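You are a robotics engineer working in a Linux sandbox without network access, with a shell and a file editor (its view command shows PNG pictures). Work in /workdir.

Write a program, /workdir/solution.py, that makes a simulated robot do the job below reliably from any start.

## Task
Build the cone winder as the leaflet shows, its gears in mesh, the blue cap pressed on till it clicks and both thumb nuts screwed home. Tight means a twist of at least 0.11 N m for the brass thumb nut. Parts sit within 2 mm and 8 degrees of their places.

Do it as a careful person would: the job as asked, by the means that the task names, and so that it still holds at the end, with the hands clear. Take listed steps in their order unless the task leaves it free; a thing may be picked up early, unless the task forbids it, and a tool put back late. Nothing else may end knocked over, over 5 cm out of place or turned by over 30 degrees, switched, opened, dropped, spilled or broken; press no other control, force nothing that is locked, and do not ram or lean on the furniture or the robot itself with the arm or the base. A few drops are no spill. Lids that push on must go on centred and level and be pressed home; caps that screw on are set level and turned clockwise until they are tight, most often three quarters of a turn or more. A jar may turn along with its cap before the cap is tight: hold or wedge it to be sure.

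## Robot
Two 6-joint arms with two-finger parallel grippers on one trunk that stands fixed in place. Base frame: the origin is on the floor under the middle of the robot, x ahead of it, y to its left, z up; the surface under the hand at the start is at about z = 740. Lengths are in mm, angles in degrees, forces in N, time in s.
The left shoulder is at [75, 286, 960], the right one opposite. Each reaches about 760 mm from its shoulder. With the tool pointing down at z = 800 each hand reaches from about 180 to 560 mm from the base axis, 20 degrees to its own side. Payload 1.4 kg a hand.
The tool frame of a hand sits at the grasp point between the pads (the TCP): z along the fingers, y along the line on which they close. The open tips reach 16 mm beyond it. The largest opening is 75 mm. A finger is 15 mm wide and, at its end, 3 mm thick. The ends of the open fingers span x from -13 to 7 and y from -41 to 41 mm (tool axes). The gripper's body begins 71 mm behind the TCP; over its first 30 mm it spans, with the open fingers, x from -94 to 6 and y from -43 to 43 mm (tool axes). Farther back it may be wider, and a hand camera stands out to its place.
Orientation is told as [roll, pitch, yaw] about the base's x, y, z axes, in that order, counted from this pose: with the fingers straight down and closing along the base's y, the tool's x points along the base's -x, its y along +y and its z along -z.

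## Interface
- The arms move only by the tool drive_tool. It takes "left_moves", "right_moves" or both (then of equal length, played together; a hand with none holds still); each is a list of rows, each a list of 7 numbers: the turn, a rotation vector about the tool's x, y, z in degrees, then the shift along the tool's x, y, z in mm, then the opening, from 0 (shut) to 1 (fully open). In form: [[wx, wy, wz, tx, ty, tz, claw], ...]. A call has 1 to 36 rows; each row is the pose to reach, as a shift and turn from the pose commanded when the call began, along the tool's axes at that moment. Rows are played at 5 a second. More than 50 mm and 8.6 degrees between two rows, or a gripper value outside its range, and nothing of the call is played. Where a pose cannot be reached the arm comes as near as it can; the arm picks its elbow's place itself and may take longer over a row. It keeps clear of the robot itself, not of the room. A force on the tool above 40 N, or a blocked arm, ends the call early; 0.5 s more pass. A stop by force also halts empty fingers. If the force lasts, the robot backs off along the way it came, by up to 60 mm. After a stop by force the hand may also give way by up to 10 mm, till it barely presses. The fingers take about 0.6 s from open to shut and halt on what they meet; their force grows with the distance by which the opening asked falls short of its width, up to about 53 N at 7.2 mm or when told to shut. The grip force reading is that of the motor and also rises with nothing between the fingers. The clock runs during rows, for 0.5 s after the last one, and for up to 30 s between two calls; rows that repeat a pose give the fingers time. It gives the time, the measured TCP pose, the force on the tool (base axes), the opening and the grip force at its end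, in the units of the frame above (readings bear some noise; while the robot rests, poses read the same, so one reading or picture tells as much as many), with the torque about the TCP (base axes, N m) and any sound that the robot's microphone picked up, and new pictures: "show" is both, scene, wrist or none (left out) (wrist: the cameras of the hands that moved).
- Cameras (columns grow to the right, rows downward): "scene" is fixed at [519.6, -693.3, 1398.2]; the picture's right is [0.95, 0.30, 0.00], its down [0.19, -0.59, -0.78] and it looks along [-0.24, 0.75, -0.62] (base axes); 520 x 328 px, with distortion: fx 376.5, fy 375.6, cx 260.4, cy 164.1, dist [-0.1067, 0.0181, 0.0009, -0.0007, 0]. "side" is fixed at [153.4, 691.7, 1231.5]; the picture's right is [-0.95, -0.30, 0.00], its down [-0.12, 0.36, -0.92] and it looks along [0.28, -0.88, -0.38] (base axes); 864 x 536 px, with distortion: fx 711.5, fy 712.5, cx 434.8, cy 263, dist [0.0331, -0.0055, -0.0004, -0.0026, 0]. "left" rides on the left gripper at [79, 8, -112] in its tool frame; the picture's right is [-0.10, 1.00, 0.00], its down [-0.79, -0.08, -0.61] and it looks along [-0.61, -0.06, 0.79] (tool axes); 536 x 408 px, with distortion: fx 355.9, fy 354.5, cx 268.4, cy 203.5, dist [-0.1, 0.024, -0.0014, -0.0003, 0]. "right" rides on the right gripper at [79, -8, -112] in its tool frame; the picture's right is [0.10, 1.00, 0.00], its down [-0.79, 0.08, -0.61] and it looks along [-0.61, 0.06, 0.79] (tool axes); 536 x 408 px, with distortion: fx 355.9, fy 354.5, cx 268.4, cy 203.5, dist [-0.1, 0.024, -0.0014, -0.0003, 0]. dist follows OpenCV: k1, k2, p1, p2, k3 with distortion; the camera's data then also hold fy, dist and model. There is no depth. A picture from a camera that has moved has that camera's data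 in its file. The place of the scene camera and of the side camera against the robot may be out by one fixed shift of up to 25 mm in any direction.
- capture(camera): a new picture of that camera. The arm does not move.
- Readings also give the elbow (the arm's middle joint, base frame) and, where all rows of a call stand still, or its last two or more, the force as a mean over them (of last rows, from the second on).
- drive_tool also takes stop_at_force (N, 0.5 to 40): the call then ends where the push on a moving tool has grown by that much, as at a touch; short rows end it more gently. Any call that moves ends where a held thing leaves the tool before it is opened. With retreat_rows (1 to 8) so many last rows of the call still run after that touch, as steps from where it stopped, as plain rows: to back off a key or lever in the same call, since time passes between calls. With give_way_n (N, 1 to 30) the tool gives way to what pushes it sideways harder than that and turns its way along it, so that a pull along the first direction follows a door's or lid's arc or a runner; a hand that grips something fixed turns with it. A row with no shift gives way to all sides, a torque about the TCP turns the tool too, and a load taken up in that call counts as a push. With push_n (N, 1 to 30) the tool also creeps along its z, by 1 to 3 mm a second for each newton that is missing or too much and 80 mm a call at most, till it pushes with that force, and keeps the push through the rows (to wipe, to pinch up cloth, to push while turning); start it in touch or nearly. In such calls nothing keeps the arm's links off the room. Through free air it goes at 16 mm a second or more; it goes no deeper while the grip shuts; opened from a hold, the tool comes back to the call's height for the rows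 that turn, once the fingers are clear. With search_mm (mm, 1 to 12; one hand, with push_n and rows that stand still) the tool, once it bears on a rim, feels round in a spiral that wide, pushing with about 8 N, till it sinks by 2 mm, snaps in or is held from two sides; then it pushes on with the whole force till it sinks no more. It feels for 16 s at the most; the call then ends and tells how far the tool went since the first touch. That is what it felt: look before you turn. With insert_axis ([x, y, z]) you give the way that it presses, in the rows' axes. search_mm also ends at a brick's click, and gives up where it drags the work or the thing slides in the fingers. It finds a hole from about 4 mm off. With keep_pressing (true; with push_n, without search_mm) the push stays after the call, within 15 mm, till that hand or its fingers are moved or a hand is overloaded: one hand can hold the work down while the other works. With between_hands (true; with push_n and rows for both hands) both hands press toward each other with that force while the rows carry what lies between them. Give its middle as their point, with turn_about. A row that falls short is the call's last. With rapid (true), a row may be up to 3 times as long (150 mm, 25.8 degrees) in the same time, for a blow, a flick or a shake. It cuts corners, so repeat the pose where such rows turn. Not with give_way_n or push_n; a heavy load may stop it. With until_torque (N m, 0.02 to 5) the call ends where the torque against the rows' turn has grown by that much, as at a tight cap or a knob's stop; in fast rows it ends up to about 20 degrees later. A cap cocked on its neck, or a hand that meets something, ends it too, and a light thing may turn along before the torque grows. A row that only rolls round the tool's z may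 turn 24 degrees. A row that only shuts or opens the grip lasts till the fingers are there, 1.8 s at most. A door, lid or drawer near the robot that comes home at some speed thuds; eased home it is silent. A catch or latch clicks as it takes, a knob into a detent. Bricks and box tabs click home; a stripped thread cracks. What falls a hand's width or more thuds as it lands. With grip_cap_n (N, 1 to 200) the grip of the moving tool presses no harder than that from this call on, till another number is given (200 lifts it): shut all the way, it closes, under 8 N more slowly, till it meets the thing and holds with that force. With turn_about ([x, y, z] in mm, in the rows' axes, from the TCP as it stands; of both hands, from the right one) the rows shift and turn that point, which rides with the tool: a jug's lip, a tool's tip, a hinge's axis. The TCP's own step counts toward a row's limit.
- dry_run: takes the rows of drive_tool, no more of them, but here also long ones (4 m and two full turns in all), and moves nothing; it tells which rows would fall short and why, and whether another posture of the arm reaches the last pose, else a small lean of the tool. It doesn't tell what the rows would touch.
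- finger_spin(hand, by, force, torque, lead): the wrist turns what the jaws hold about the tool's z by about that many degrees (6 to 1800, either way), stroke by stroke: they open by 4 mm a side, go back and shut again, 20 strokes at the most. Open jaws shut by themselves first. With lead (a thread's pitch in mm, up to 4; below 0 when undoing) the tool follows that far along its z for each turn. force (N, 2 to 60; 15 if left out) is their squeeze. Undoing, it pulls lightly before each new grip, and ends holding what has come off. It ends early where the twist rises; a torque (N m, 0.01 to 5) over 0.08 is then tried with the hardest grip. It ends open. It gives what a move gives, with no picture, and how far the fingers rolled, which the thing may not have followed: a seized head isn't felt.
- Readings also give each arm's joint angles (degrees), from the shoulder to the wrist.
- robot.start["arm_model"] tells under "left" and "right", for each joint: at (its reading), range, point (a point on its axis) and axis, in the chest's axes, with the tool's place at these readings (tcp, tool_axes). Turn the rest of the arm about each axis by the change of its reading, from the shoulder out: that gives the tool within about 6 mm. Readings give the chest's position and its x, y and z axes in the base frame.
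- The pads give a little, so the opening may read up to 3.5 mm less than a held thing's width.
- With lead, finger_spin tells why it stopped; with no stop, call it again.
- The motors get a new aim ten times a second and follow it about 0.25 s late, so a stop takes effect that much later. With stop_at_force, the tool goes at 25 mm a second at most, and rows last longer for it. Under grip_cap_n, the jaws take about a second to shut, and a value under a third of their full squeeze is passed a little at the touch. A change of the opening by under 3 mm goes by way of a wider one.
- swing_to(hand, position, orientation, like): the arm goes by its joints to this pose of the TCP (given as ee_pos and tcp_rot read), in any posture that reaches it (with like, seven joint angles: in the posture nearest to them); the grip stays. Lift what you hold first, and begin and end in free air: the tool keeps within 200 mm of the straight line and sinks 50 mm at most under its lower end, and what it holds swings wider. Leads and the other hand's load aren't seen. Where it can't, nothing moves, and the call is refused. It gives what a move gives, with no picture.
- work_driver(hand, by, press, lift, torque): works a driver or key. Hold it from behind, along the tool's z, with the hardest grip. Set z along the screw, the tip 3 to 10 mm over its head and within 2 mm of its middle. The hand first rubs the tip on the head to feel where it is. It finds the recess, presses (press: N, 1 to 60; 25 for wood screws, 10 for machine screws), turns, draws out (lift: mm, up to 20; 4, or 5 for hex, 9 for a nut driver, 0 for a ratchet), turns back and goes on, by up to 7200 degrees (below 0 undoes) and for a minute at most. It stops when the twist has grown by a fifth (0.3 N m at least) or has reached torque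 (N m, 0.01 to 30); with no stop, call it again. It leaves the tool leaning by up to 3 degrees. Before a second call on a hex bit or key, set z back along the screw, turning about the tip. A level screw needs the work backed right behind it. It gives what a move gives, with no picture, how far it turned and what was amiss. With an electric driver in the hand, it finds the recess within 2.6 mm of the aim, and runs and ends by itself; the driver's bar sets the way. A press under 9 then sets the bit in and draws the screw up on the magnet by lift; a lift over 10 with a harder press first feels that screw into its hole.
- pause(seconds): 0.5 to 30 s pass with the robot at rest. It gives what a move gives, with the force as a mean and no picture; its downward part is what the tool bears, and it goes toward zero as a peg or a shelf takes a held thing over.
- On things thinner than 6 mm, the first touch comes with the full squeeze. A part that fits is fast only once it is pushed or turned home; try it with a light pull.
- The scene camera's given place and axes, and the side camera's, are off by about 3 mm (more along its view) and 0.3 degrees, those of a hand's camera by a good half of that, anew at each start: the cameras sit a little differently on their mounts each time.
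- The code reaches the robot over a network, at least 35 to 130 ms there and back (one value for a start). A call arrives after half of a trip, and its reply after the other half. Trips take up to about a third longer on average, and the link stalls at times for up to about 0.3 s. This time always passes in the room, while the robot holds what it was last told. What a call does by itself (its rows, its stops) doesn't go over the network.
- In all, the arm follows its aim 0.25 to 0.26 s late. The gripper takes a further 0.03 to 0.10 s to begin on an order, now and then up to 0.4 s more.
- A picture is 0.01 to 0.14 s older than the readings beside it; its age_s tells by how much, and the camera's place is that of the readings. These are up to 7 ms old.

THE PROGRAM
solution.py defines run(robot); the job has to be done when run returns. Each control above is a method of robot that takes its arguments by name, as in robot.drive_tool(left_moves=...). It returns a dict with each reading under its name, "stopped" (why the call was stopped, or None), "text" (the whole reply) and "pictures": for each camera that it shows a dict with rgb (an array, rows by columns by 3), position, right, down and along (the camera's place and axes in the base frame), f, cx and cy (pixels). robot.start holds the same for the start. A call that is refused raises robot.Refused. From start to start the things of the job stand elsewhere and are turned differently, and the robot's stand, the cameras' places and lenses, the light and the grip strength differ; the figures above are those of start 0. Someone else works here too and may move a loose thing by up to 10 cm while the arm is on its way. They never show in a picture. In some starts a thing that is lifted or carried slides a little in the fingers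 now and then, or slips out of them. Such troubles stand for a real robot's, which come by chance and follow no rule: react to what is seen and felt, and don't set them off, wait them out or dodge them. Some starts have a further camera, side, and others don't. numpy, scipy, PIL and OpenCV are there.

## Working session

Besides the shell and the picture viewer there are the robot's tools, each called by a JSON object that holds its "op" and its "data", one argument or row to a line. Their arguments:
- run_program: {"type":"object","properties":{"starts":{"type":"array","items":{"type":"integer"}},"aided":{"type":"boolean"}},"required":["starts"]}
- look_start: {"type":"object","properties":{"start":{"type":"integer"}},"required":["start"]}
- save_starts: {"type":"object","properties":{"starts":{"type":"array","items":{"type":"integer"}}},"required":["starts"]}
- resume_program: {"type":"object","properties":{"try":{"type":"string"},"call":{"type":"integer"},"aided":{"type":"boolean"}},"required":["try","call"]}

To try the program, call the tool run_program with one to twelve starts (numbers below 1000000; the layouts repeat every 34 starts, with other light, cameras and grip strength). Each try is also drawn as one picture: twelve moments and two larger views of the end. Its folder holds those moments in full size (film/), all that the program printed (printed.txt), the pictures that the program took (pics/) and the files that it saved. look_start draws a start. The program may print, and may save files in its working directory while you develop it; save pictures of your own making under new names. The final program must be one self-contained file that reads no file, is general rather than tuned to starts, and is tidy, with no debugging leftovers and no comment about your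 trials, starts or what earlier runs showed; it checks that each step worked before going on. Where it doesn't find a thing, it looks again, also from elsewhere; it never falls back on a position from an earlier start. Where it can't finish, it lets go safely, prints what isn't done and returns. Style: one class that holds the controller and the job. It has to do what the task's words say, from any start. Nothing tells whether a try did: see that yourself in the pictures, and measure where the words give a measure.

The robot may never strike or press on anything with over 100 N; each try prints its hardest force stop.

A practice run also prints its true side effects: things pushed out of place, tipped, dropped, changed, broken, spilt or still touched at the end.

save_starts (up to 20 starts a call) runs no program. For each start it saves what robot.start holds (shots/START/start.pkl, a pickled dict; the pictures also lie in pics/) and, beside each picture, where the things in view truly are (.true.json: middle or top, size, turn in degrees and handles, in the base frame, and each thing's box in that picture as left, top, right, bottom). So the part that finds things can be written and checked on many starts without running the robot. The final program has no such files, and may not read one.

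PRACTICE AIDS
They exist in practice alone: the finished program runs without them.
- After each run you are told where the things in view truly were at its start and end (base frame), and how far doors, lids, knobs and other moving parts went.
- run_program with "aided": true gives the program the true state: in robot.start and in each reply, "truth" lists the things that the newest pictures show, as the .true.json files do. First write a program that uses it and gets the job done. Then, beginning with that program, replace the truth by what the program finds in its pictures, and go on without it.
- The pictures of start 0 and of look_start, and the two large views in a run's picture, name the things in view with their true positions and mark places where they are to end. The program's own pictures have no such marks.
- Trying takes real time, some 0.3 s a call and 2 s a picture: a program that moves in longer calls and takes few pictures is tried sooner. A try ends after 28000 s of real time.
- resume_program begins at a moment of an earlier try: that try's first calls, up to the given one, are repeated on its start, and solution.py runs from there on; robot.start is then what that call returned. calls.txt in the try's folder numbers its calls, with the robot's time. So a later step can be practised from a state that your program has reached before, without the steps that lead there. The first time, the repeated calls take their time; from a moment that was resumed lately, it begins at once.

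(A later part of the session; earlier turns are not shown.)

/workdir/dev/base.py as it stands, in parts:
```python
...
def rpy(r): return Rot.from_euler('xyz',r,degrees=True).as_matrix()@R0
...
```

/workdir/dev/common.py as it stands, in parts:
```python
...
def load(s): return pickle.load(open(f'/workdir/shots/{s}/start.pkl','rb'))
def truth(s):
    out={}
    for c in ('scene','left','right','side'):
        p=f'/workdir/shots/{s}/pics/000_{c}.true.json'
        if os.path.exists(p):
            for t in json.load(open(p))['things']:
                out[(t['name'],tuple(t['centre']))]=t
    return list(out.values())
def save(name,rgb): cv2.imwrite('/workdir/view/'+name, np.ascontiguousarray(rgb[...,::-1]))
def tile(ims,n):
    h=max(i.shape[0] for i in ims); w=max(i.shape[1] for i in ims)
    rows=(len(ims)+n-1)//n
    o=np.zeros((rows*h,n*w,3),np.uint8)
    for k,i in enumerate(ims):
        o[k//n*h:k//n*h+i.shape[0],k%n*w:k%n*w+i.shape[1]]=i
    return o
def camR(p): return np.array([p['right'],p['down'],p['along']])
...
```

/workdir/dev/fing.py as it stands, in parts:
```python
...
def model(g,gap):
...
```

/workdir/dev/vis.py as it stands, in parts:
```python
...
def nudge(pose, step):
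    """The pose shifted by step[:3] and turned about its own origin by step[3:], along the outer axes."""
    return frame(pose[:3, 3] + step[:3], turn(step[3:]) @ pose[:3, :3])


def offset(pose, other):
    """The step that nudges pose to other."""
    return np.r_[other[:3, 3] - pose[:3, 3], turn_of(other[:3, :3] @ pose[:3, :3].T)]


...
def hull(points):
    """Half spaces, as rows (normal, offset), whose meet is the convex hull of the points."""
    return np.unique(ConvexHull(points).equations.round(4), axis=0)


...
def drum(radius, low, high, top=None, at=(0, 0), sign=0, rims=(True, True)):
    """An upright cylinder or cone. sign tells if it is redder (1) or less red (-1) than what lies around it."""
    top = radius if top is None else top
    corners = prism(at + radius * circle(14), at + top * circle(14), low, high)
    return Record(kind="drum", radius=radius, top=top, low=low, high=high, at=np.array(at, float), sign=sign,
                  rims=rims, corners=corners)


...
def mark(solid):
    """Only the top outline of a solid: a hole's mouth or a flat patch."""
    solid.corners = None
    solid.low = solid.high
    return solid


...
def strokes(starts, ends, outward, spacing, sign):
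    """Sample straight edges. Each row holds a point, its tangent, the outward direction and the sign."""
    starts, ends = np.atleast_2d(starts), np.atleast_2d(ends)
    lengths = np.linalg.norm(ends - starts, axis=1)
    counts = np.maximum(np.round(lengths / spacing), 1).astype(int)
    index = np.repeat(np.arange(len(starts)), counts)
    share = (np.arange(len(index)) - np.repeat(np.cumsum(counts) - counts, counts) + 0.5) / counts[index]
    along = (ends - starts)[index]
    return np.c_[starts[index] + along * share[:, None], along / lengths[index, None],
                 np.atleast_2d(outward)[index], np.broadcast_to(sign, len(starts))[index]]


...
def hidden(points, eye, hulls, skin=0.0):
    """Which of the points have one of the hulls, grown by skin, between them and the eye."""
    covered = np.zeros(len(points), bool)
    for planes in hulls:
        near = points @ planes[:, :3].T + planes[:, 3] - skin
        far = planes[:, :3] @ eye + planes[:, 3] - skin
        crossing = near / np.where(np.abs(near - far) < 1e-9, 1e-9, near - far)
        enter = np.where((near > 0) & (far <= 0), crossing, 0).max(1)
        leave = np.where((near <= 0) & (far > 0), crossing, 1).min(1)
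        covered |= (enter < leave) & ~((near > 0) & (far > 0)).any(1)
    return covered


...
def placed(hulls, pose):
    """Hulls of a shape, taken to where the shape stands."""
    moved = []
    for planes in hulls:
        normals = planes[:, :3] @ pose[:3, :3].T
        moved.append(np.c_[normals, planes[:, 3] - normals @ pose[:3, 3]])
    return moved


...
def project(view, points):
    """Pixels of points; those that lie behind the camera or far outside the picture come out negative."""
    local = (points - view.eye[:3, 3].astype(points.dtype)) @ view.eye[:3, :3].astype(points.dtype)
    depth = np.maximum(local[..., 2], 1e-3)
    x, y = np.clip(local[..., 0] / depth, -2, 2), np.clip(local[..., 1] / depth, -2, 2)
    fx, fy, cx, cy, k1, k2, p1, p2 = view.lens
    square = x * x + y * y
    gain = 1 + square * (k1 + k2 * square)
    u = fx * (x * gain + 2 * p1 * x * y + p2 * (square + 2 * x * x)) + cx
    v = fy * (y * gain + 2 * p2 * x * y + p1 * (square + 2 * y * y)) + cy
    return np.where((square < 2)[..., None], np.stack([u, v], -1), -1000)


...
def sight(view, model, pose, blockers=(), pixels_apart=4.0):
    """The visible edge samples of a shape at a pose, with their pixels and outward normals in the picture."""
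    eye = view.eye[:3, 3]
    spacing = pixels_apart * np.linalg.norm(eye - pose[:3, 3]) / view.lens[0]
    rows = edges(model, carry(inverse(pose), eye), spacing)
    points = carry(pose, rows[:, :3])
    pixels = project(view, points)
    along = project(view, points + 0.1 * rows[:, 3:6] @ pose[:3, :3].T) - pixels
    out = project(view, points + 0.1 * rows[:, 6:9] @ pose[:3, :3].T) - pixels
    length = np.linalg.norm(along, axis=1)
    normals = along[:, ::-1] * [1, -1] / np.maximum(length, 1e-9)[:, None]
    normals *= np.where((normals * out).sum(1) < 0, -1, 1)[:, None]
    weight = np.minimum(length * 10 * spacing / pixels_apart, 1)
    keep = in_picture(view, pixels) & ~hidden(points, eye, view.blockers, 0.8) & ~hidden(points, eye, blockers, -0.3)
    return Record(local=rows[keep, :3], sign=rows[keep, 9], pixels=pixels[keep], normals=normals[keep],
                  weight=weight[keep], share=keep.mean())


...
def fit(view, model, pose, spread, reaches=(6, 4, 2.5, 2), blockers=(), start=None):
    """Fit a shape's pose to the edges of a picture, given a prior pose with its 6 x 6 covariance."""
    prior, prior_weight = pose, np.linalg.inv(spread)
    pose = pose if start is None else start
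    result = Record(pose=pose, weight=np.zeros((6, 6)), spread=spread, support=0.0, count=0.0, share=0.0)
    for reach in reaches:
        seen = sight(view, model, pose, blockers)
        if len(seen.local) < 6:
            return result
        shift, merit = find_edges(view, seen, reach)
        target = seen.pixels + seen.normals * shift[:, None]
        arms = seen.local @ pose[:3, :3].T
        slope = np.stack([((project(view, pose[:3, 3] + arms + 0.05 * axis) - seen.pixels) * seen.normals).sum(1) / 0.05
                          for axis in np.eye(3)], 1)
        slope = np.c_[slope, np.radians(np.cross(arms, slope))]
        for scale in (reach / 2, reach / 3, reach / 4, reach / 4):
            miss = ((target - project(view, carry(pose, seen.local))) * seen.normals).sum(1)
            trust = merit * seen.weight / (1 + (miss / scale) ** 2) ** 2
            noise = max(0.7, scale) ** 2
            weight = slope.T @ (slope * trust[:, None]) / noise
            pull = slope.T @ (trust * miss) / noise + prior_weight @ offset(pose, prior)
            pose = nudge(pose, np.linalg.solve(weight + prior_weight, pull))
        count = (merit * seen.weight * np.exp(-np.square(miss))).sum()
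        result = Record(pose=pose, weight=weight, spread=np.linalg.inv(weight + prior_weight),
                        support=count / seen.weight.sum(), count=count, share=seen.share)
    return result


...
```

```bash
cd /workdir/dev; mkdir -p src; cat > src/a_geometry.py <<'E'
"""Builds the cone winder with two soft arms, guided by the cameras on the hands.

Lengths are in mm and angles in degrees. Poses are 4 x 4 matrices in the robot's base frame.
"""
from types import SimpleNamespace as Record

import cv2
import numpy as np
from scipy.spatial import ConvexHull


# ---------------------------------------------------------------- rigid motions

def turn(vector):
    """Rotation matrix of a rotation vector."""
    return cv2.Rodrigues(np.radians(np.asarray(vector, float)))[0]


def turn_of(matrix):
    """Rotation vectors of rotation matrices."""
    axis = (matrix[..., [2, 0, 1], [1, 2, 0]] - matrix[..., [1, 2, 0], [2, 0, 1]]) / 2
    sine = np.linalg.norm(axis, axis=-1, keepdims=True)
    cosine = (np.trace(matrix, axis1=-2, axis2=-1)[..., None] - 1) / 2
    return axis / np.maximum(sine, 1e-12) * np.degrees(np.arctan2(sine, cosine))


def frame(place=(0, 0, 0), axes=None):
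    pose = np.eye(4)
    pose[:3, 3] = place
    if axes is not None:
        left, _, right = np.linalg.svd(axes)
        pose[:3, :3] = left @ right
    return pose


def upright(place=(0, 0, 0), yaw=0.0):
    return frame(place, turn([0, 0, yaw]))


def inverse(pose):
    return np.linalg.inv(pose)


def carry(pose, points):
    return np.asarray(points, float) @ pose[:3, :3].T + pose[:3, 3]


def nudge(pose, step):
    """The pose shifted by step[:3] and turned about its own origin by step[3:], along the outer axes."""
    return frame(pose[:3, 3] + step[:3], turn(step[3:]) @ pose[:3, :3])


def offset(pose, other):
    """The step that nudges pose to other."""
    rotation = other[..., :3, :3] @ np.swapaxes(pose[..., :3, :3], -1, -2)
    return np.concatenate([other[..., :3, 3] - pose[..., :3, 3], turn_of(rotation)], -1)


def raised(pose, height):
    return frame((0, 0, height)) @ pose


def turned(pose, point, yaw):
    """The pose turned about the vertical through a point."""
    return upright(point, yaw) @ frame(-np.asarray(point, float)) @ pose


def yaw_of(pose):
    return np.degrees(np.arctan2(pose[1, 0] - pose[0, 1], pose[0, 0] + pose[1, 1]))


def lean_of(pose):
    return np.degrees(np.arccos(np.clip(pose[2, 2], -1, 1)))


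def wrap(angle, period=360.0):
    return (angle + period / 2) % period - period / 2


def spread_of(*sigmas):
    return np.diag(np.square(np.array(sigmas, float)))


# ---------------------------------------------------------------- shapes

def circle(count):
    angles = np.arange(count) * 2 * np.pi / count
    return np.c_[np.cos(angles), np.sin(angles)]


def hull(points):
    """Half spaces, as rows (normal, offset), whose meet is the convex hull of the points."""
    return np.unique(ConvexHull(points).equations.round(4), axis=0)


def prism(foot, top, low, high):
    return np.r_[np.c_[foot, np.full(len(foot), low)], np.c_[top, np.full(len(top), high)]]


def drum(radius, low, high, top=None, at=(0, 0), rims=(True, True), sign=0, trust=1.0):
    """An upright cylinder or cone. sign tells if it is redder (1) or less red (-1) than what lies around it."""
    top = radius if top is None else top
    return Record(kind="drum", radius=radius, top=top, low=low, high=high, at=np.array(at, float), rims=rims, sign=sign,
                  trust=trust, corners=prism(at + radius * circle(14), at + top * circle(14), low, high))


def block(half_x, half_y, low, high, at=(0, 0), rounded=False, sign=0, trust=1.0):
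    """An upright box. A rounded one shows no edges but its silhouette."""
    outline = np.array(at, float) + np.array([[1, -1], [1, 1], [-1, 1], [-1, -1]]) * [half_x, half_y]
    return Record(kind="block", half=np.array([half_x, half_y]), at=np.array(at, float), outline=outline, low=low,
                  high=high, rounded=rounded, sign=sign, trust=trust, corners=prism(outline, outline, low, high))


def teeth(count, flank, high):
    """A gear rim with a tooth along x. flank lists the radius and half width of a tooth from its root to its tip."""
    side = np.array([(radius, -half) for radius, half in flank] + flank[::-1])
    outline = np.vstack([side @ turn([0, 0, 360 * k / count])[:2, :2].T for k in range(count)])
    root = flank[0][0] * circle(14)
    return Record(kind="teeth", outline=outline, radius=flank[-1][0], top=flank[-1][0], at=np.zeros(2), low=0.0,
                  high=high, rounded=False, sign=0, trust=1.0, corners=prism(root, root, 0, high))


def mark(solid):
    """Only the top outline of a solid: a hole's mouth or a flat patch."""
    solid.corners = None
    return solid


def line(points, outward):
    """A free edge through the points."""
    points = np.array(points, float)
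    return Record(kind="line", points=points, outward=np.tile(outward, (len(points) - 1, 1)), sign=0, trust=1.0,
                  corners=None)


def shape(*solids):
    return Record(solids=solids, hulls=[hull(solid.corners) for solid in solids if solid.corners is not None])


def strokes(starts, ends, outward, spacing, sign):
    """Sample straight edges. Each row holds a point, its tangent, the outward direction and the sign."""
    lengths = np.linalg.norm(ends - starts, axis=1)
    counts = np.maximum(np.round(lengths / spacing), 1).astype(int)
    index = np.repeat(np.arange(len(starts)), counts)
    share = (np.arange(len(index)) - np.repeat(np.cumsum(counts) - counts, counts) + 0.5) / counts[index]
    along = (ends - starts)[index]
    return np.c_[starts[index] + along * share[:, None], along / counts[index, None], outward[index],
                 np.broadcast_to(sign, len(starts))[index]]


def drum_edges(solid, eye, spacing):
    toward = eye[:2] - solid.at
    distance = max(np.linalg.norm(toward), 1e-6)
    bulk = solid.corners is not None
    taper = (solid.top - solid.radius) / max(solid.high - solid.low, 1e-6)
    limit = (solid.radius + taper * (eye[2] - solid.low)) / distance
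    rows = []
    for radius, height, shown, open_to_eye in ((solid.radius, solid.low, solid.rims[0] and bulk, eye[2] < solid.low),
                                               (solid.top, solid.high, solid.rims[1], eye[2] > solid.high)):
        if shown:
            out = circle(max(10, int(2 * np.pi * radius / spacing)))
            facing = (out @ toward / distance > limit) & bulk
            flat = np.zeros(len(out))
            along = out[:, ::-1] * [-1, 1] * 2 * np.pi * radius / len(out)
            rim = np.c_[solid.at + radius * out, flat + height, along, flat, out, flat,
                        np.where(facing & open_to_eye, 0, solid.sign)]
            rows.append(rim[facing | open_to_eye])
    if bulk and abs(limit) < 1:
        angles = np.arctan2(toward[1], toward[0]) + np.array([-1, 1]) * np.arccos(limit)
        out = np.c_[np.cos(angles), np.sin(angles)]
        ends = prism(solid.at + solid.radius * out, solid.at + solid.top * out, solid.low, solid.high)
        rows.append(strokes(ends[:2], ends[2:], np.c_[out, [0, 0]], spacing, solid.sign))
    return rows


def outline_edges(solid, eye, spacing):
    here, after = solid.outline, np.roll(solid.outline, -1, axis=0)
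    out = np.c_[after[:, 1] - here[:, 1], here[:, 0] - after[:, 0], np.zeros(len(here))]
    out /= np.linalg.norm(out, axis=1)[:, None]
    facing = (((eye[:2] - here) * out[:, :2]).sum(1) > 0) & (solid.corners is not None)
    low, high = np.split(prism(here, here, solid.low, solid.high), 2)
    rows = []
    for level, open_to_eye in ((high, eye[2] > solid.high), (low, eye[2] < solid.low and solid.corners is not None)):
        shown = facing ^ open_to_eye if solid.rounded else facing | open_to_eye
        if open_to_eye or solid.kind == "block":
            sign = np.where(facing & open_to_eye, 0, solid.sign)
            rows.append(strokes(level[shown], np.roll(level, -1, axis=0)[shown], out[shown], spacing, sign[shown]))
    if solid.kind == "block" and not solid.rounded:
        before = np.roll(facing, 1)
        seen = facing | before
        back = np.where(facing[:, None], np.roll(out, 1, axis=0), out)
        rows.append(strokes(low[seen], high[seen], back[seen], spacing, np.where(facing & before, 0, solid.sign)[seen]))
    return rows


def hidden(points, eye, hulls, skin=0.0):
    """Which of the points have one of the hulls, grown by skin, between them and the eye."""
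    covered = np.zeros(len(points), bool)
    for planes in hulls:
        near = points @ planes[:, :3].T + planes[:, 3] - skin
        far = planes[:, :3] @ eye + planes[:, 3] - skin
        close = ~((near > 0) & (far > 0)).any(1)
        if close.any():
            near = near[close]
            crossing = near / np.where(np.abs(near - far) < 1e-9, 1e-9, near - far)
            covered[close] |= np.where(near > 0, crossing, 0).max(1) < np.where(far > 0, crossing, 1).min(1)
    return covered


def edges(model, eye, spacing):
    """The edge samples of a shape that an eye (in the shape's own frame) sees, each with its solid's trust."""
    rows = [np.zeros((0, 11))]
    for solid in model.solids:
        if solid.kind == "line":
            found = [strokes(solid.points[:-1], solid.points[1:], solid.outward, spacing, solid.sign)]
        else:
            found = (drum_edges if solid.kind == "drum" else outline_edges)(solid, eye, spacing)
        rows += [np.c_[some, np.full(len(some), solid.trust)] for some in found]
    rows = np.vstack(rows)
    return rows[~hidden(rows[:, :3], eye, model.hulls, -0.3)]


def placed(hulls, pose):
    """Hulls of a shape, taken to where the shape stands."""
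    back = inverse(pose)
    return [planes @ back for planes in hulls]


def distance_over(model, points):
    """How far points (in an upright shape's frame) stay from the shape and from all that lies under it."""
    least = np.full(points.shape[:-1], np.inf)
    for solid in model.solids:
        if solid.corners is None:
            continue
        flat = points[..., :2] - solid.at
        if solid.kind == "block":
            beyond = np.abs(flat) - solid.half
            aside = np.linalg.norm(np.maximum(beyond, 0), axis=-1) + np.minimum(beyond.max(-1), 0)
        else:
            radius = np.interp(points[..., 2], (solid.low, solid.high), (solid.radius, solid.top))
            aside = np.hypot(flat[..., 0], flat[..., 1]) - radius
        above = points[..., 2] - solid.high
        outside = np.hypot(np.maximum(aside, 0), np.maximum(above, 0))
        least = np.minimum(least, outside + np.minimum(np.maximum(aside, above), 0))
    return least


E
cat > src/b_pictures.py <<'E'
# ---------------------------------------------------------------- pictures

def make_view(picture, eye, blockers=()):
    """A picture with its camera's pose, and the hulls that stand in front of the scene."""
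    lens = [float(v) for v in (picture["f"], picture["fy"], picture["cx"], picture["cy"], *picture["dist"][:4])]
    smooth = cv2.GaussianBlur(picture["rgb"].astype(np.float32), (0, 0), 0.7)
    return Record(smooth=smooth, lens=lens, eye=eye, blockers=list(blockers), tones=None, ridges=None)


def project(view, points):
    """Pixels of points; those that lie behind the camera or far outside the picture come out negative."""
    local = (points - view.eye[:3, 3].astype(points.dtype)) @ view.eye[:3, :3].astype(points.dtype)
    depth = np.maximum(local[..., 2], 1e-3)
    x, y = np.clip(local[..., 0] / depth, -2, 2), np.clip(local[..., 1] / depth, -2, 2)
    fx, fy, cx, cy, k1, k2, p1, p2 = view.lens
    square = x * x + y * y
    gain = 1 + square * (k1 + k2 * square)
    u = fx * (x * gain + 2 * p1 * x * y + p2 * (square + 2 * x * x)) + cx
    v = fy * (y * gain + 2 * p2 * x * y + p1 * (square + 2 * y * y)) + cy
    return np.where((square < 2)[..., None], np.stack([u, v], -1), -1000)


def in_picture(view, pixels, margin=3):
    height, width = view.smooth.shape[:2]
    u, v = pixels[..., 0], pixels[..., 1]
    return (u > margin) & (u < width - 1 - margin) & (v > margin) & (v < height - 1 - margin)


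def visible(view, points, blockers=()):
    shown = in_picture(view, project(view, points))
    shown[shown] = ~hidden(points[shown], view.eye[:3, 3], [*view.blockers, *blockers])
    return shown


def sample(image, pixels, method=cv2.INTER_LINEAR):
    """The image's values at rows of pixels; zero outside the picture."""
    pixels = np.ascontiguousarray(pixels, np.float32)
    return np.concatenate([cv2.remap(image, pixels[k:k + 30000], None, method) for k in range(0, len(pixels), 30000)])


def sight(view, model, pose, blockers=(), apart=4.0):
    """The visible edge samples of a shape at a pose, with their pixels and outward normals in the picture."""
    eye = view.eye[:3, 3]
    rows = edges(model, carry(inverse(pose), eye), apart * np.linalg.norm(eye - pose[:3, 3]) / view.lens[0])
    points = carry(pose, rows[:, :3])
    pixels = project(view, points)
    along = (project(view, points + 0.05 * rows[:, 3:6] @ pose[:3, :3].T) - pixels) / 0.05
    out = project(view, points + 0.1 * rows[:, 6:9] @ pose[:3, :3].T) - pixels
    length = np.linalg.norm(along, axis=1)
    normals = along[:, ::-1] * [1, -1] / np.maximum(length, 1e-9)[:, None]
    normals *= np.where((normals * out).sum(1) < 0, -1, 1)[:, None]
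    keep = in_picture(view, pixels) & ~hidden(points, eye, view.blockers, 0.8) & ~hidden(points, eye, blockers, -0.3)
    return Record(local=rows[keep, :3], sign=rows[keep, 9], pixels=pixels[keep], normals=normals[keep],
                  weight=(np.minimum(length / apart, 1) * rows[:, 10])[keep], share=keep.sum() / max(len(keep), 1))


def find_edges(view, seen, reach):
    """For each edge sample, the offset along its normal and the merit of the best edge within reach."""
    steps = np.arange(-reach - 1.5, reach + 1.6, 0.5)
    across = seen.pixels[:, None] + seen.normals[:, None] * steps[:, None]
    along = (seen.normals[:, ::-1] * [1, -1])[:, None]
    corner = np.array(view.smooth.shape[1::-1]) - 3
    profile = sum(sample(view.smooth, np.clip(across + k * along, 1, corner), cv2.INTER_CUBIC) for k in (-1, 0, 1)) / 3
    change = profile[:, 4:] - profile[:, :-4]
    level = (profile[:, 4:] + profile[:, :-4]).mean(2) / 2
    strength = np.linalg.norm(change, axis=2) * (change[..., 0] * seen.sign[:, None] <= 0)
    before, middle, after = strength[:, :-2], strength[:, 1:-1], strength[:, 2:]
    shift = steps[3:-3] + 0.25 * (before - after) / np.minimum(before - 2 * middle + after, -1e-6)
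    contrast = middle / (level[:, 1:-1] + 30)
    merit = contrast ** 2 / (contrast ** 2 + 0.12 ** 2) * ((middle >= before) & (middle > after))
    best = np.argmax(np.sqrt(contrast) * merit * np.exp(-np.square(steps[3:-3] / reach)), axis=1)
    rows = np.arange(len(best))
    return np.clip(shift[rows, best], -reach, reach), merit[rows, best]


def fit(view, model, prior, spread, reaches=(6, 4, 2.5, 2), blockers=(), start=None):
    """Fit a shape's pose to the edges of a picture, given a prior pose with its 6 x 6 covariance.

    support is the share of the visible outline that lies on edges, count the number of such samples.
    """
    prior_weight = np.linalg.inv(spread)
    pose = prior if start is None else start
    result = Record(pose=pose, spread=spread, support=0.0, count=0.0, share=0.0, surprise=0.0)
    for reach in reaches:
        seen = sight(view, model, pose, blockers)
        if len(seen.local) < 6:
            break
        shift, merit = find_edges(view, seen, reach)
        target = seen.pixels + seen.normals * shift[:, None]
        arms = seen.local @ pose[:3, :3].T
        moved = project(view, (pose[:3, 3] + arms)[:, None] + 0.05 * np.eye(3)) - seen.pixels[:, None]
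        slope = (moved * seen.normals[:, None]).sum(2) / 0.05
        slope = np.c_[slope, np.radians(np.cross(arms, slope))]
        for scale in (reach / 2, reach / 3, reach / 4, reach / 4):
            miss = ((target - project(view, carry(pose, seen.local))) * seen.normals).sum(1)
            trust = merit * seen.weight / (1 + (miss / scale) ** 2) ** 2 / max(0.7, scale) ** 2
            weight = slope.T @ (slope * trust[:, None]) + prior_weight
            pose = nudge(pose, np.linalg.solve(weight, slope.T @ (trust * miss) + prior_weight @ offset(pose, prior)))
        count = (merit * seen.weight * np.exp(-np.square(miss))).sum()
        step = offset(prior, pose)
        result = Record(pose=pose, spread=np.linalg.inv(weight), support=count / seen.weight.sum(), count=count,
                        share=seen.share, surprise=step @ prior_weight @ step)
    return result


def ridges(view):
    """Per pixel, the direction of an edge as a vector of doubled angle, of a length up to 1 for a clear edge."""
    if view.ridges is None:
        across, down = (cv2.Sobel(view.smooth, cv2.CV_32F, *order) / 4 / (view.smooth.mean(2, keepdims=True) + 30)
                        for order in ((1, 0), (0, 1)))
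        xx, xy, yy = (across * across).sum(2), (across * down).sum(2), (down * down).sum(2)
        field = np.dstack([xx - yy, 2 * xy]) / (xx + yy + 0.15 ** 2)[..., None]
        view.ridges = cv2.GaussianBlur(field.astype(np.float32), (0, 0), 0.7)
    return view.ridges


def match(view, model, pose, shifts, blockers=()):
    """How well a shape's outline lies on edges, for the pose moved by each of the shifts."""
    seen = sight(view, model, pose, blockers, apart=5.0)
    if len(seen.local) < 6:
        return np.zeros(len(shifts))
    some = slice(None, None, len(seen.local) // 120 + 1)
    (x, y), weight = seen.normals[some].T, seen.weight[some]
    points = carry(pose, seen.local[some]).astype(np.float32) + shifts[:, None].astype(np.float32)
    field = sample(ridges(view), project(view, points))
    return (field[..., 0] @ (weight * (x * x - y * y)) + field[..., 1] @ (weight * 2 * x * y)) / weight.sum()


def tones(view):
    """Per pixel, the brightness and two colour ratios as logarithms, counted from those of the table."""
    if view.tones is None:
        mix = np.array([[1 / 3, 1, 0], [1 / 3, -1, 1], [1 / 3, 0, -1]], np.float32)
        image = np.log(view.smooth + 10) @ mix
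        points = table_grid(np.mean(BENCH, axis=1), np.ptp(BENCH, axis=1) / 2, 8)
        points = points[visible(view, points)]
        values = sample(image, project(view, points)[:, None])[:, 0] if len(points) > 50 else image.reshape(-1, 3)
        warm = values[:, 1] + values[:, 2] > np.percentile(values[:, 1] + values[:, 2], 30)
        view.tones = image - np.median(values[warm], axis=0)
    return view.tones


def table_grid(middle, half, step):
    x, y = np.meshgrid(*[np.arange(-reach, reach + 1e-6, step) + at for at, reach in zip(middle, half)])
    return np.c_[x.ravel(), y.ravel(), np.full(x.size, TABLE)]


def tone_at(view, kind, places):
    """The colour that a part's top would show at each of the places."""
    radius, height = kind.patch
    points = (places[:, None] + np.c_[radius * circle(7), np.full(7, height)]).astype(np.float32)
    return np.median(sample(tones(view), project(view, points)), axis=1)


def tone_miss(view, kind, places):
    return np.square((tone_at(view, kind, places) - kind.tone[0]) / kind.tone[1]).sum(1)


def search(view, kind, middle, half, blockers=(), count=3):
    """The best fits of a part that stands on the table within a rectangle, best first."""
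    eye = view.eye[:3, 3]
    step = kind.grain * np.clip(np.linalg.norm(eye - [*middle, TABLE]) / view.lens[0], 0.5, 1.0)
    places = table_grid(middle, half, step)
    places = places[visible(view, places + [0, 0, kind.patch[1]])]
    if not len(places):
        return []
    misses = tone_miss(view, kind, places)
    yaws = np.arange(0, kind.period, kind.yaw_step) if kind.yaws is None else kind.yaws
    likely = np.argsort(misses)[:min(int((misses < 30).sum()), 150000 // len(yaws))]
    places, scores = places[likely], np.full((len(likely), len(yaws)), -1.0)
    cells = np.unique(places[:, :2] // 70, axis=0, return_inverse=True)[1].ravel()
    for cell in np.unique(cells):
        inside = cells == cell
        centre = places[inside].mean(0)
        for column, yaw in enumerate(yaws):
            scores[inside, column] = match(view, kind.model, upright(centre, yaw), places[inside] - centre)
    best = scores.max(1, initial=-1) - 0.006 * misses[likely]
    found = []
    while len(found) < count and len(best) and best.max() > 0:
        index = np.argmax(best)
        pose = upright(places[index], yaws[np.argmax(scores[index])])
        slack = np.linalg.norm(eye - places[index]) / 300
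        result = fit(view, kind.model, pose, spread_of(6, 6, 4 * slack, slack, slack, 8), (4, 3, 2, 2), blockers)
        result.score = result.support * min(1, 0.4 + result.share) - 0.008 * misses[likely[index]]
        found.append(result)
        best[np.linalg.norm(places - places[index], axis=1) < 12] = -1
    return sorted(found, key=lambda result: -result.score)


E
cat > src/c_models.py <<'E'
# ---------------------------------------------------------------- the winder

TABLE = 740.0
BENCH = ((205, 720), (-440, 300))
PLATE = 12.0
LEFT_SHAFT = Record(at=(0, 53.5), top=PLATE + 61.0)
MIDDLE_SHAFT = Record(at=(0, -7.35), top=PLATE + 30.7)
SPINDLE = Record(at=(0, -45.5), top=PLATE + 121.5)
TAB = Record(at=(-42.25, -86.45), top=PLATE + 15.4)
SHAFTS = (LEFT_SHAFT, MIDDLE_SHAFT, SPINDLE)
WASHER = PLATE + 1.6


def part_kind(name, solids, patch, tone, period=360.0, yaw_step=360.0, yaws=None, grain=1.5, **more):
    """A kind of part. Its frame lies at its foot, on the axis of its hole.

    patch is the radius and height of a ring on its top, tone the mean and spread of the colour seen there,
    period the turn after which it looks the same.
    """
    return Record(name=name, model=shape(*solids), height=max(solid.high for solid in solids), patch=patch,
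                  tone=np.array(tone), period=period, yaw_step=yaw_step, yaws=yaws, grain=grain, **more)


def bore(height, radius=4.1):
    return mark(drum(radius, 0, height))


T0 = ((0, 0, 0), (9, 9, 9))
BASE = part_kind(
    "base",
    [block(59.8, 104.95, 0, PLATE - 2.35, at=(0, -2.75), rounded=True, sign=-1, trust=0.5),
     mark(block(6.17, 37.9, 0, PLATE, at=(-49.2, 17.3), sign=1)),
     block(3.0, 7.03, PLATE, TAB.top, at=TAB.at, trust=0.4),
     *[mark(drum(3.8, 0, PLATE + 0.5, at=at, sign=1, trust=0.6))
       for at in ((-50.25, 92.6), (50.25, 92.6), (50.25, -98.6), (-50.25, -48.4))],
     *[mark(drum(10.15, 0, WASHER, at=shaft.at, sign=1)) for shaft in SHAFTS],
     *[drum(3.95, WASHER, shaft.top, at=shaft.at, rims=(False, False), trust=0.4) for shaft in SHAFTS]],
    patch=(32, PLATE), tone=T0, yaws=np.arange(-6, 7, 2.0), grain=3.0)
SMALL_GEAR = part_kind(
    "small gear",
    [teeth(12, [(11.6, 2.0), (15, 1.7), (17.2, 0.7)], 9.4), drum(11.1, 9.4, 32.6), block(7.72, 7.72, 32.6, 42.8),
     bore(42.8, 4.0)],
    patch=(6, 25), tone=T0, period=90, yaw_step=7.5)
BRASS_GEAR = part_kind(
    "brass gear",
    [teeth(18, [(19.1, 2.0), (22.5, 1.67), (24.8, 0.77)], 8.9), drum(10.1, 8.9, 17.9), bore(17.9)],
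    patch=(15, 9), tone=T0, period=20, yaw_step=5)
LARGE_GEAR = part_kind(
    "large gear",
    [teeth(30, [(34.1, 1.96), (37.5, 1.66), (39.8, 0.76)], 9.5), drum(12.1, 9.5, 33.8), block(7.95, 7.95, 33.8, 45.0),
     bore(45.0)],
    patch=(27, 9.5), tone=T0, period=180, yaw_step=3)
CRANK = part_kind(
    "crank",
    [block(13.05, 13.05, 0, 11.8), mark(block(8.35, 8.35, 0, 11.8)), block(23.8, 9.0, 0, 8.0, at=(-36.85, 0)),
     drum(8.55, 8, 47.1, at=(-50.3, 0), rims=(True, False)),
     drum(8.55, 47.1, 52.5, 4.8, at=(-50.3, 0), rims=(False, True))],
    patch=(11, 11.8), tone=T0, yaw_step=4)
CONE_PLATE = part_kind(
    "cone plate", [drum(26.0, 0, 12.2), mark(block(8.2, 8.2, 0, 12.2))],
    patch=(18, 12), tone=T0, period=90, yaw_step=10)
CAP = part_kind("blue cap", [drum(8.5, 0, 12.8)], patch=(4, 12.8), tone=T0)
CONE = part_kind(
    "cone", [drum(20.0, 4.5, 60, 11.4), bore(60, 4.0)], patch=(6, 35), tone=T0)
NUT = part_kind(
    "thumb nut", [drum(13, 1.0, 13.2), bore(13.6, 4.5)], patch=(9, 13.5), tone=T0)
GUIDE = part_kind(
    "yarn guide", [block(15, 10.8, 0, 17.3), drum(5.2, 17.3, 75, rims=(True, False))],
    patch=(9, 17), tone=T0, period=180, yaw_step=10)


# ---------------------------------------------------------------- the hand

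def finger_outline(gap):
    """The silhouette of both fingers, as the hand's own camera sees them."""
    back = np.array([[6.8, 2.76, 13], [6.8, 5.06, 0], [6.8, 6.96, -11], [6.8, 9.24, -17], [6.8, 20.56, -44]])
    front = np.array([[-14, -0.27, 4], [-26, 0.38, -10], [-42, 1.73, -26]])
    tip = np.array([[6.8, 0.5, 14.43], [6.8, 1.7, 14.43]])
    return shape(*[line((points + [0, gap / 2, 0]) * [1, side, 1], np.array(outward) * [1, side, 1])
                   for side in (-1, 1) for points, outward in ((back, (0, 1, 0)), (front, (0, -1, 0)), (tip, (0, 0, 1)))])


def box_corners(xs, ys, zs):
    return np.array([(x, y, z) for x in xs for y in ys for z in zs], float)


def hand_hulls(gap):
    """The fingers and the palm, in the tool's frame."""
    finger = np.array([[6.8, 0, 16], [6.8, 2.3, 16], [-4, 0, 16], [-4, 2.3, 16], [6.8, 0, -10], [6.8, 23.5, -48],
                       [6.8, 23.5, -62], [6.8, 3, -62], [-45, 2, -28], [-45, 3, -62], [-45, 15, -62]])
    fingers = [(finger + [0, gap / 2, 0]) * [1, side, 1] for side in (-1, 1)]
    return [hull(points) for points in (*fingers, box_corners((-94, 8), (-50, 50), (-58, -100)))]


E
cat > build.py <<'E'
import glob,sys
def source(dev=None):
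    s=''.join(open(f).read() for f in sorted(glob.glob('/workdir/dev/src/*.py')))
    if dev: s+='\n\n'+open('/workdir/dev/hook.py').read()+'\n\n'+open('/workdir/dev/'+dev).read()
    return s
if __name__=='__main__':
    open('/workdir/solution.py','w').write(source(*sys.argv[1:]))
E
cat > lib.py <<'E'
import build,numpy as np
open('/workdir/dev/_sol.py','w').write(build.source())
from _sol import *
from common import load,truth,save,tile,camR,pickle
from base import rpy
np.set_printoptions(precision=2,suppress=True,linewidth=170)
KINDS={'small gear wheel':SMALL_GEAR,'brass gear wheel':BRASS_GEAR,'large gear wheel':LARGE_GEAR,'crank handle':CRANK,'cone plate':CONE_PLATE,'blue cap':CAP,'winding cone':CONE,'brass thumb nut':NUT,'yarn guide':GUIDE}
def truepose(t):
    p=upright(np.r_[t['centre'][:2],t['foot_top_z'][0]],t['yaw']+(10 if t['name'][:7]=='brass g' else 0))
    return p@frame((24,0,0)) if t['name']=='crank handle' else p
def canvas(view,z=2):
    im=cv2.resize(view.smooth,None,fx=z,fy=z,interpolation=cv2.INTER_CUBIC); return np.clip(255*(np.maximum(im,0)/255.)**.75,0,255).astype(np.uint8)
def dots(im,view,model,pose,z=2,blockers=(),col=(0,255,255)):
    px=sight(view,model,pose,blockers).pixels
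    for u in px: cv2.circle(im,tuple(np.int32(np.round((u+.5)*z-.5))),1 if z>2 else 0,col,-1)
    return px
def startview(d,h):
    p=d['pictures'][h]; tool=frame(d[h+'_ee_pos'],rpy(d[h+'_tcp_rot']))
    return make_view(p,frame(p['position'],camR(p).T),placed(hand_hulls(75),tool))
E
cat > tones.py <<'E'
from lib import *
import collections,time
S=collections.defaultdict(list); crops=collections.defaultdict(list); t0=time.time()
for s in range(34):
    d=load(s); T=truth(s)
    for h in ('left','right'):
        v=startview(d,h)
        for t in T:
            if t['name'] not in KINDS: continue
            k=KINDS[t['name']]; po=truepose(t)
            if sight(v,k.model,po).share<.99 or not all(visible(v,po[:3,3]+np.c_[30*circle(8),np.full(8,15)])): continue
            f=search(v,k,po[:2,3],(25,25),count=2)
            if not f: continue
            f=f[0]; S[k.name].append(np.r_[tone_at(v,k,f.pose[None,:3,3])[0],f.support,offset(po,f.pose)[:3],wrap(yaw_of(f.pose)-yaw_of(po),k.period)])
            im=canvas(v); px=dots(im,v,k.model,f.pose); c=px.mean(0)*2
            crops[k.name].append(cv2.getRectSubPix(im,(130,130),tuple(map(float,c)))[::-1,::-1])
print(time.time()-t0)
for k,a in S.items():
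    a=np.array(a); print(k,len(a),'\n mean',a.mean(0),'\n std ',a.std(0),'\n min ',a.min(0),'\n max ',a.max(0))
ims=[]
for k,c in crops.items():
    o=np.argsort(np.array(S[k])[:,3]); c=[c[i] for i in o][:12]; ims+=c+[c[0]*0]*(12-len(c))
save('a.png',tile(ims,12))
E
python tones.py
```

```text
47.211721897125244
small gear 44 
 mean [-0.18 -0.11 -0.2   0.5  -0.15 -3.01  0.32 -0.44] 
 std  [ 0.16  0.03  0.05  0.11 12.63 13.39  0.75 12.78] 
 min  [ -0.74  -0.2   -0.26   0.22 -26.17 -26.19  -1.52 -40.62] 
 max  [ 0.11 -0.01 -0.01  0.67 23.04 21.92  1.93 31.01]
crank 24 
 mean [-0.62 -0.13 -0.25  0.58 -2.17 -5.12  2.49  7.71] 
 std  [ 0.18  0.03  0.05  0.11 12.01 14.13  3.59 35.11] 
 min  [ -0.87  -0.16  -0.29   0.24 -24.35 -28.79  -4.21  -9.88] 
 max  [  0.09  -0.01  -0.     0.69  27.4   26.29  13.4  175.53]
cone plate 41 
 mean [-0.41  0.13  0.02  0.52  0.11 -2.5   3.62  1.51] 
 std  [ 0.11  0.02  0.02  0.1  10.91 12.4   3.33  6.35] 
 min  [ -0.68   0.02  -0.04   0.22 -28.99 -26.96  -1.97  -6.29] 
 max  [-0.21  0.16  0.07  0.69 24.49 22.   10.69 31.88]
yarn guide 26 
 mean [-0.56 -0.27 -0.2   0.65  1.65  1.16 -0.03  0.54] 
 std  [ 0.2   0.07  0.04  0.12 12.71 13.16  1.78  9.92] 
 min  [ -0.74  -0.35  -0.23   0.28 -18.9  -25.12  -2.4  -19.48] 
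 max  [ 0.31 -0.    0.01  0.78 26.44 19.79  5.05 45.11]
thumb nut 72 
 mean [-0.15  0.04  0.29  0.57  1.02 -2.88 -0.17 88.61] 
 std  [ 0.24  0.05  0.09  0.12 11.22 14.93  1.14 19.68] 
 min  [ -0.67  -0.32  -0.18   0.25 -26.1  -29.    -3.5   52.  ] 
 max  [  0.44   0.1    0.41   0.83  26.61  26.6    2.11 126.  ]
large gear 14 
 mean [ -0.27   0.34  -0.14   0.39  -0.12   0.13   0.25 -13.72] 
 std  [ 0.17  0.29  0.1   0.18 15.96 14.42  2.31 54.72] 
 min  [ -0.51  -0.    -0.25   0.17 -24.6  -26.1   -3.92 -82.68] 
 max  [ 0.    0.64 -0.01  0.67 22.42 22.89  4.9  86.04]
brass gear 29 
 mean [-0.35  0.06  0.23  0.5  -4.9   3.27  0.69 -0.67] 
 std  [ 0.12  0.03  0.1   0.14 13.87 11.26  0.97  3.61] 
 min  [ -0.55  -0.01  -0.02   0.19 -23.77 -19.41  -1.51  -8.37] 
 max  [-0.1   0.1   0.35  0.72 25.96 23.05  2.64  9.96]
cone 32 
 mean [ 0.08  0.02  0.05  0.43 -1.43 -4.82  1.45 92.75] 
 std  [ 0.21  0.04  0.02  0.14 11.69 14.48  1.49 19.01] 
 min  [ -0.24  -0.13  -0.01   0.16 -25.67 -28.2   -0.79  54.97] 
 max  [  0.58   0.07   0.09   0.69  25.72  18.39   5.02 124.01]
blue cap 24 
 mean [-0.23 -0.44 -0.71  0.8  -0.67 -3.72  0.73 92.88] 
 std  [ 0.13  0.1   0.13  0.12 12.22 14.8   0.79 22.2 ] 
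 min  [ -0.54  -0.55  -0.79   0.35 -19.24 -29.7   -1.08  52.  ] 
 max  [ -0.02  -0.03  -0.1    0.92  25.03  23.59   2.04 127.  ]
```

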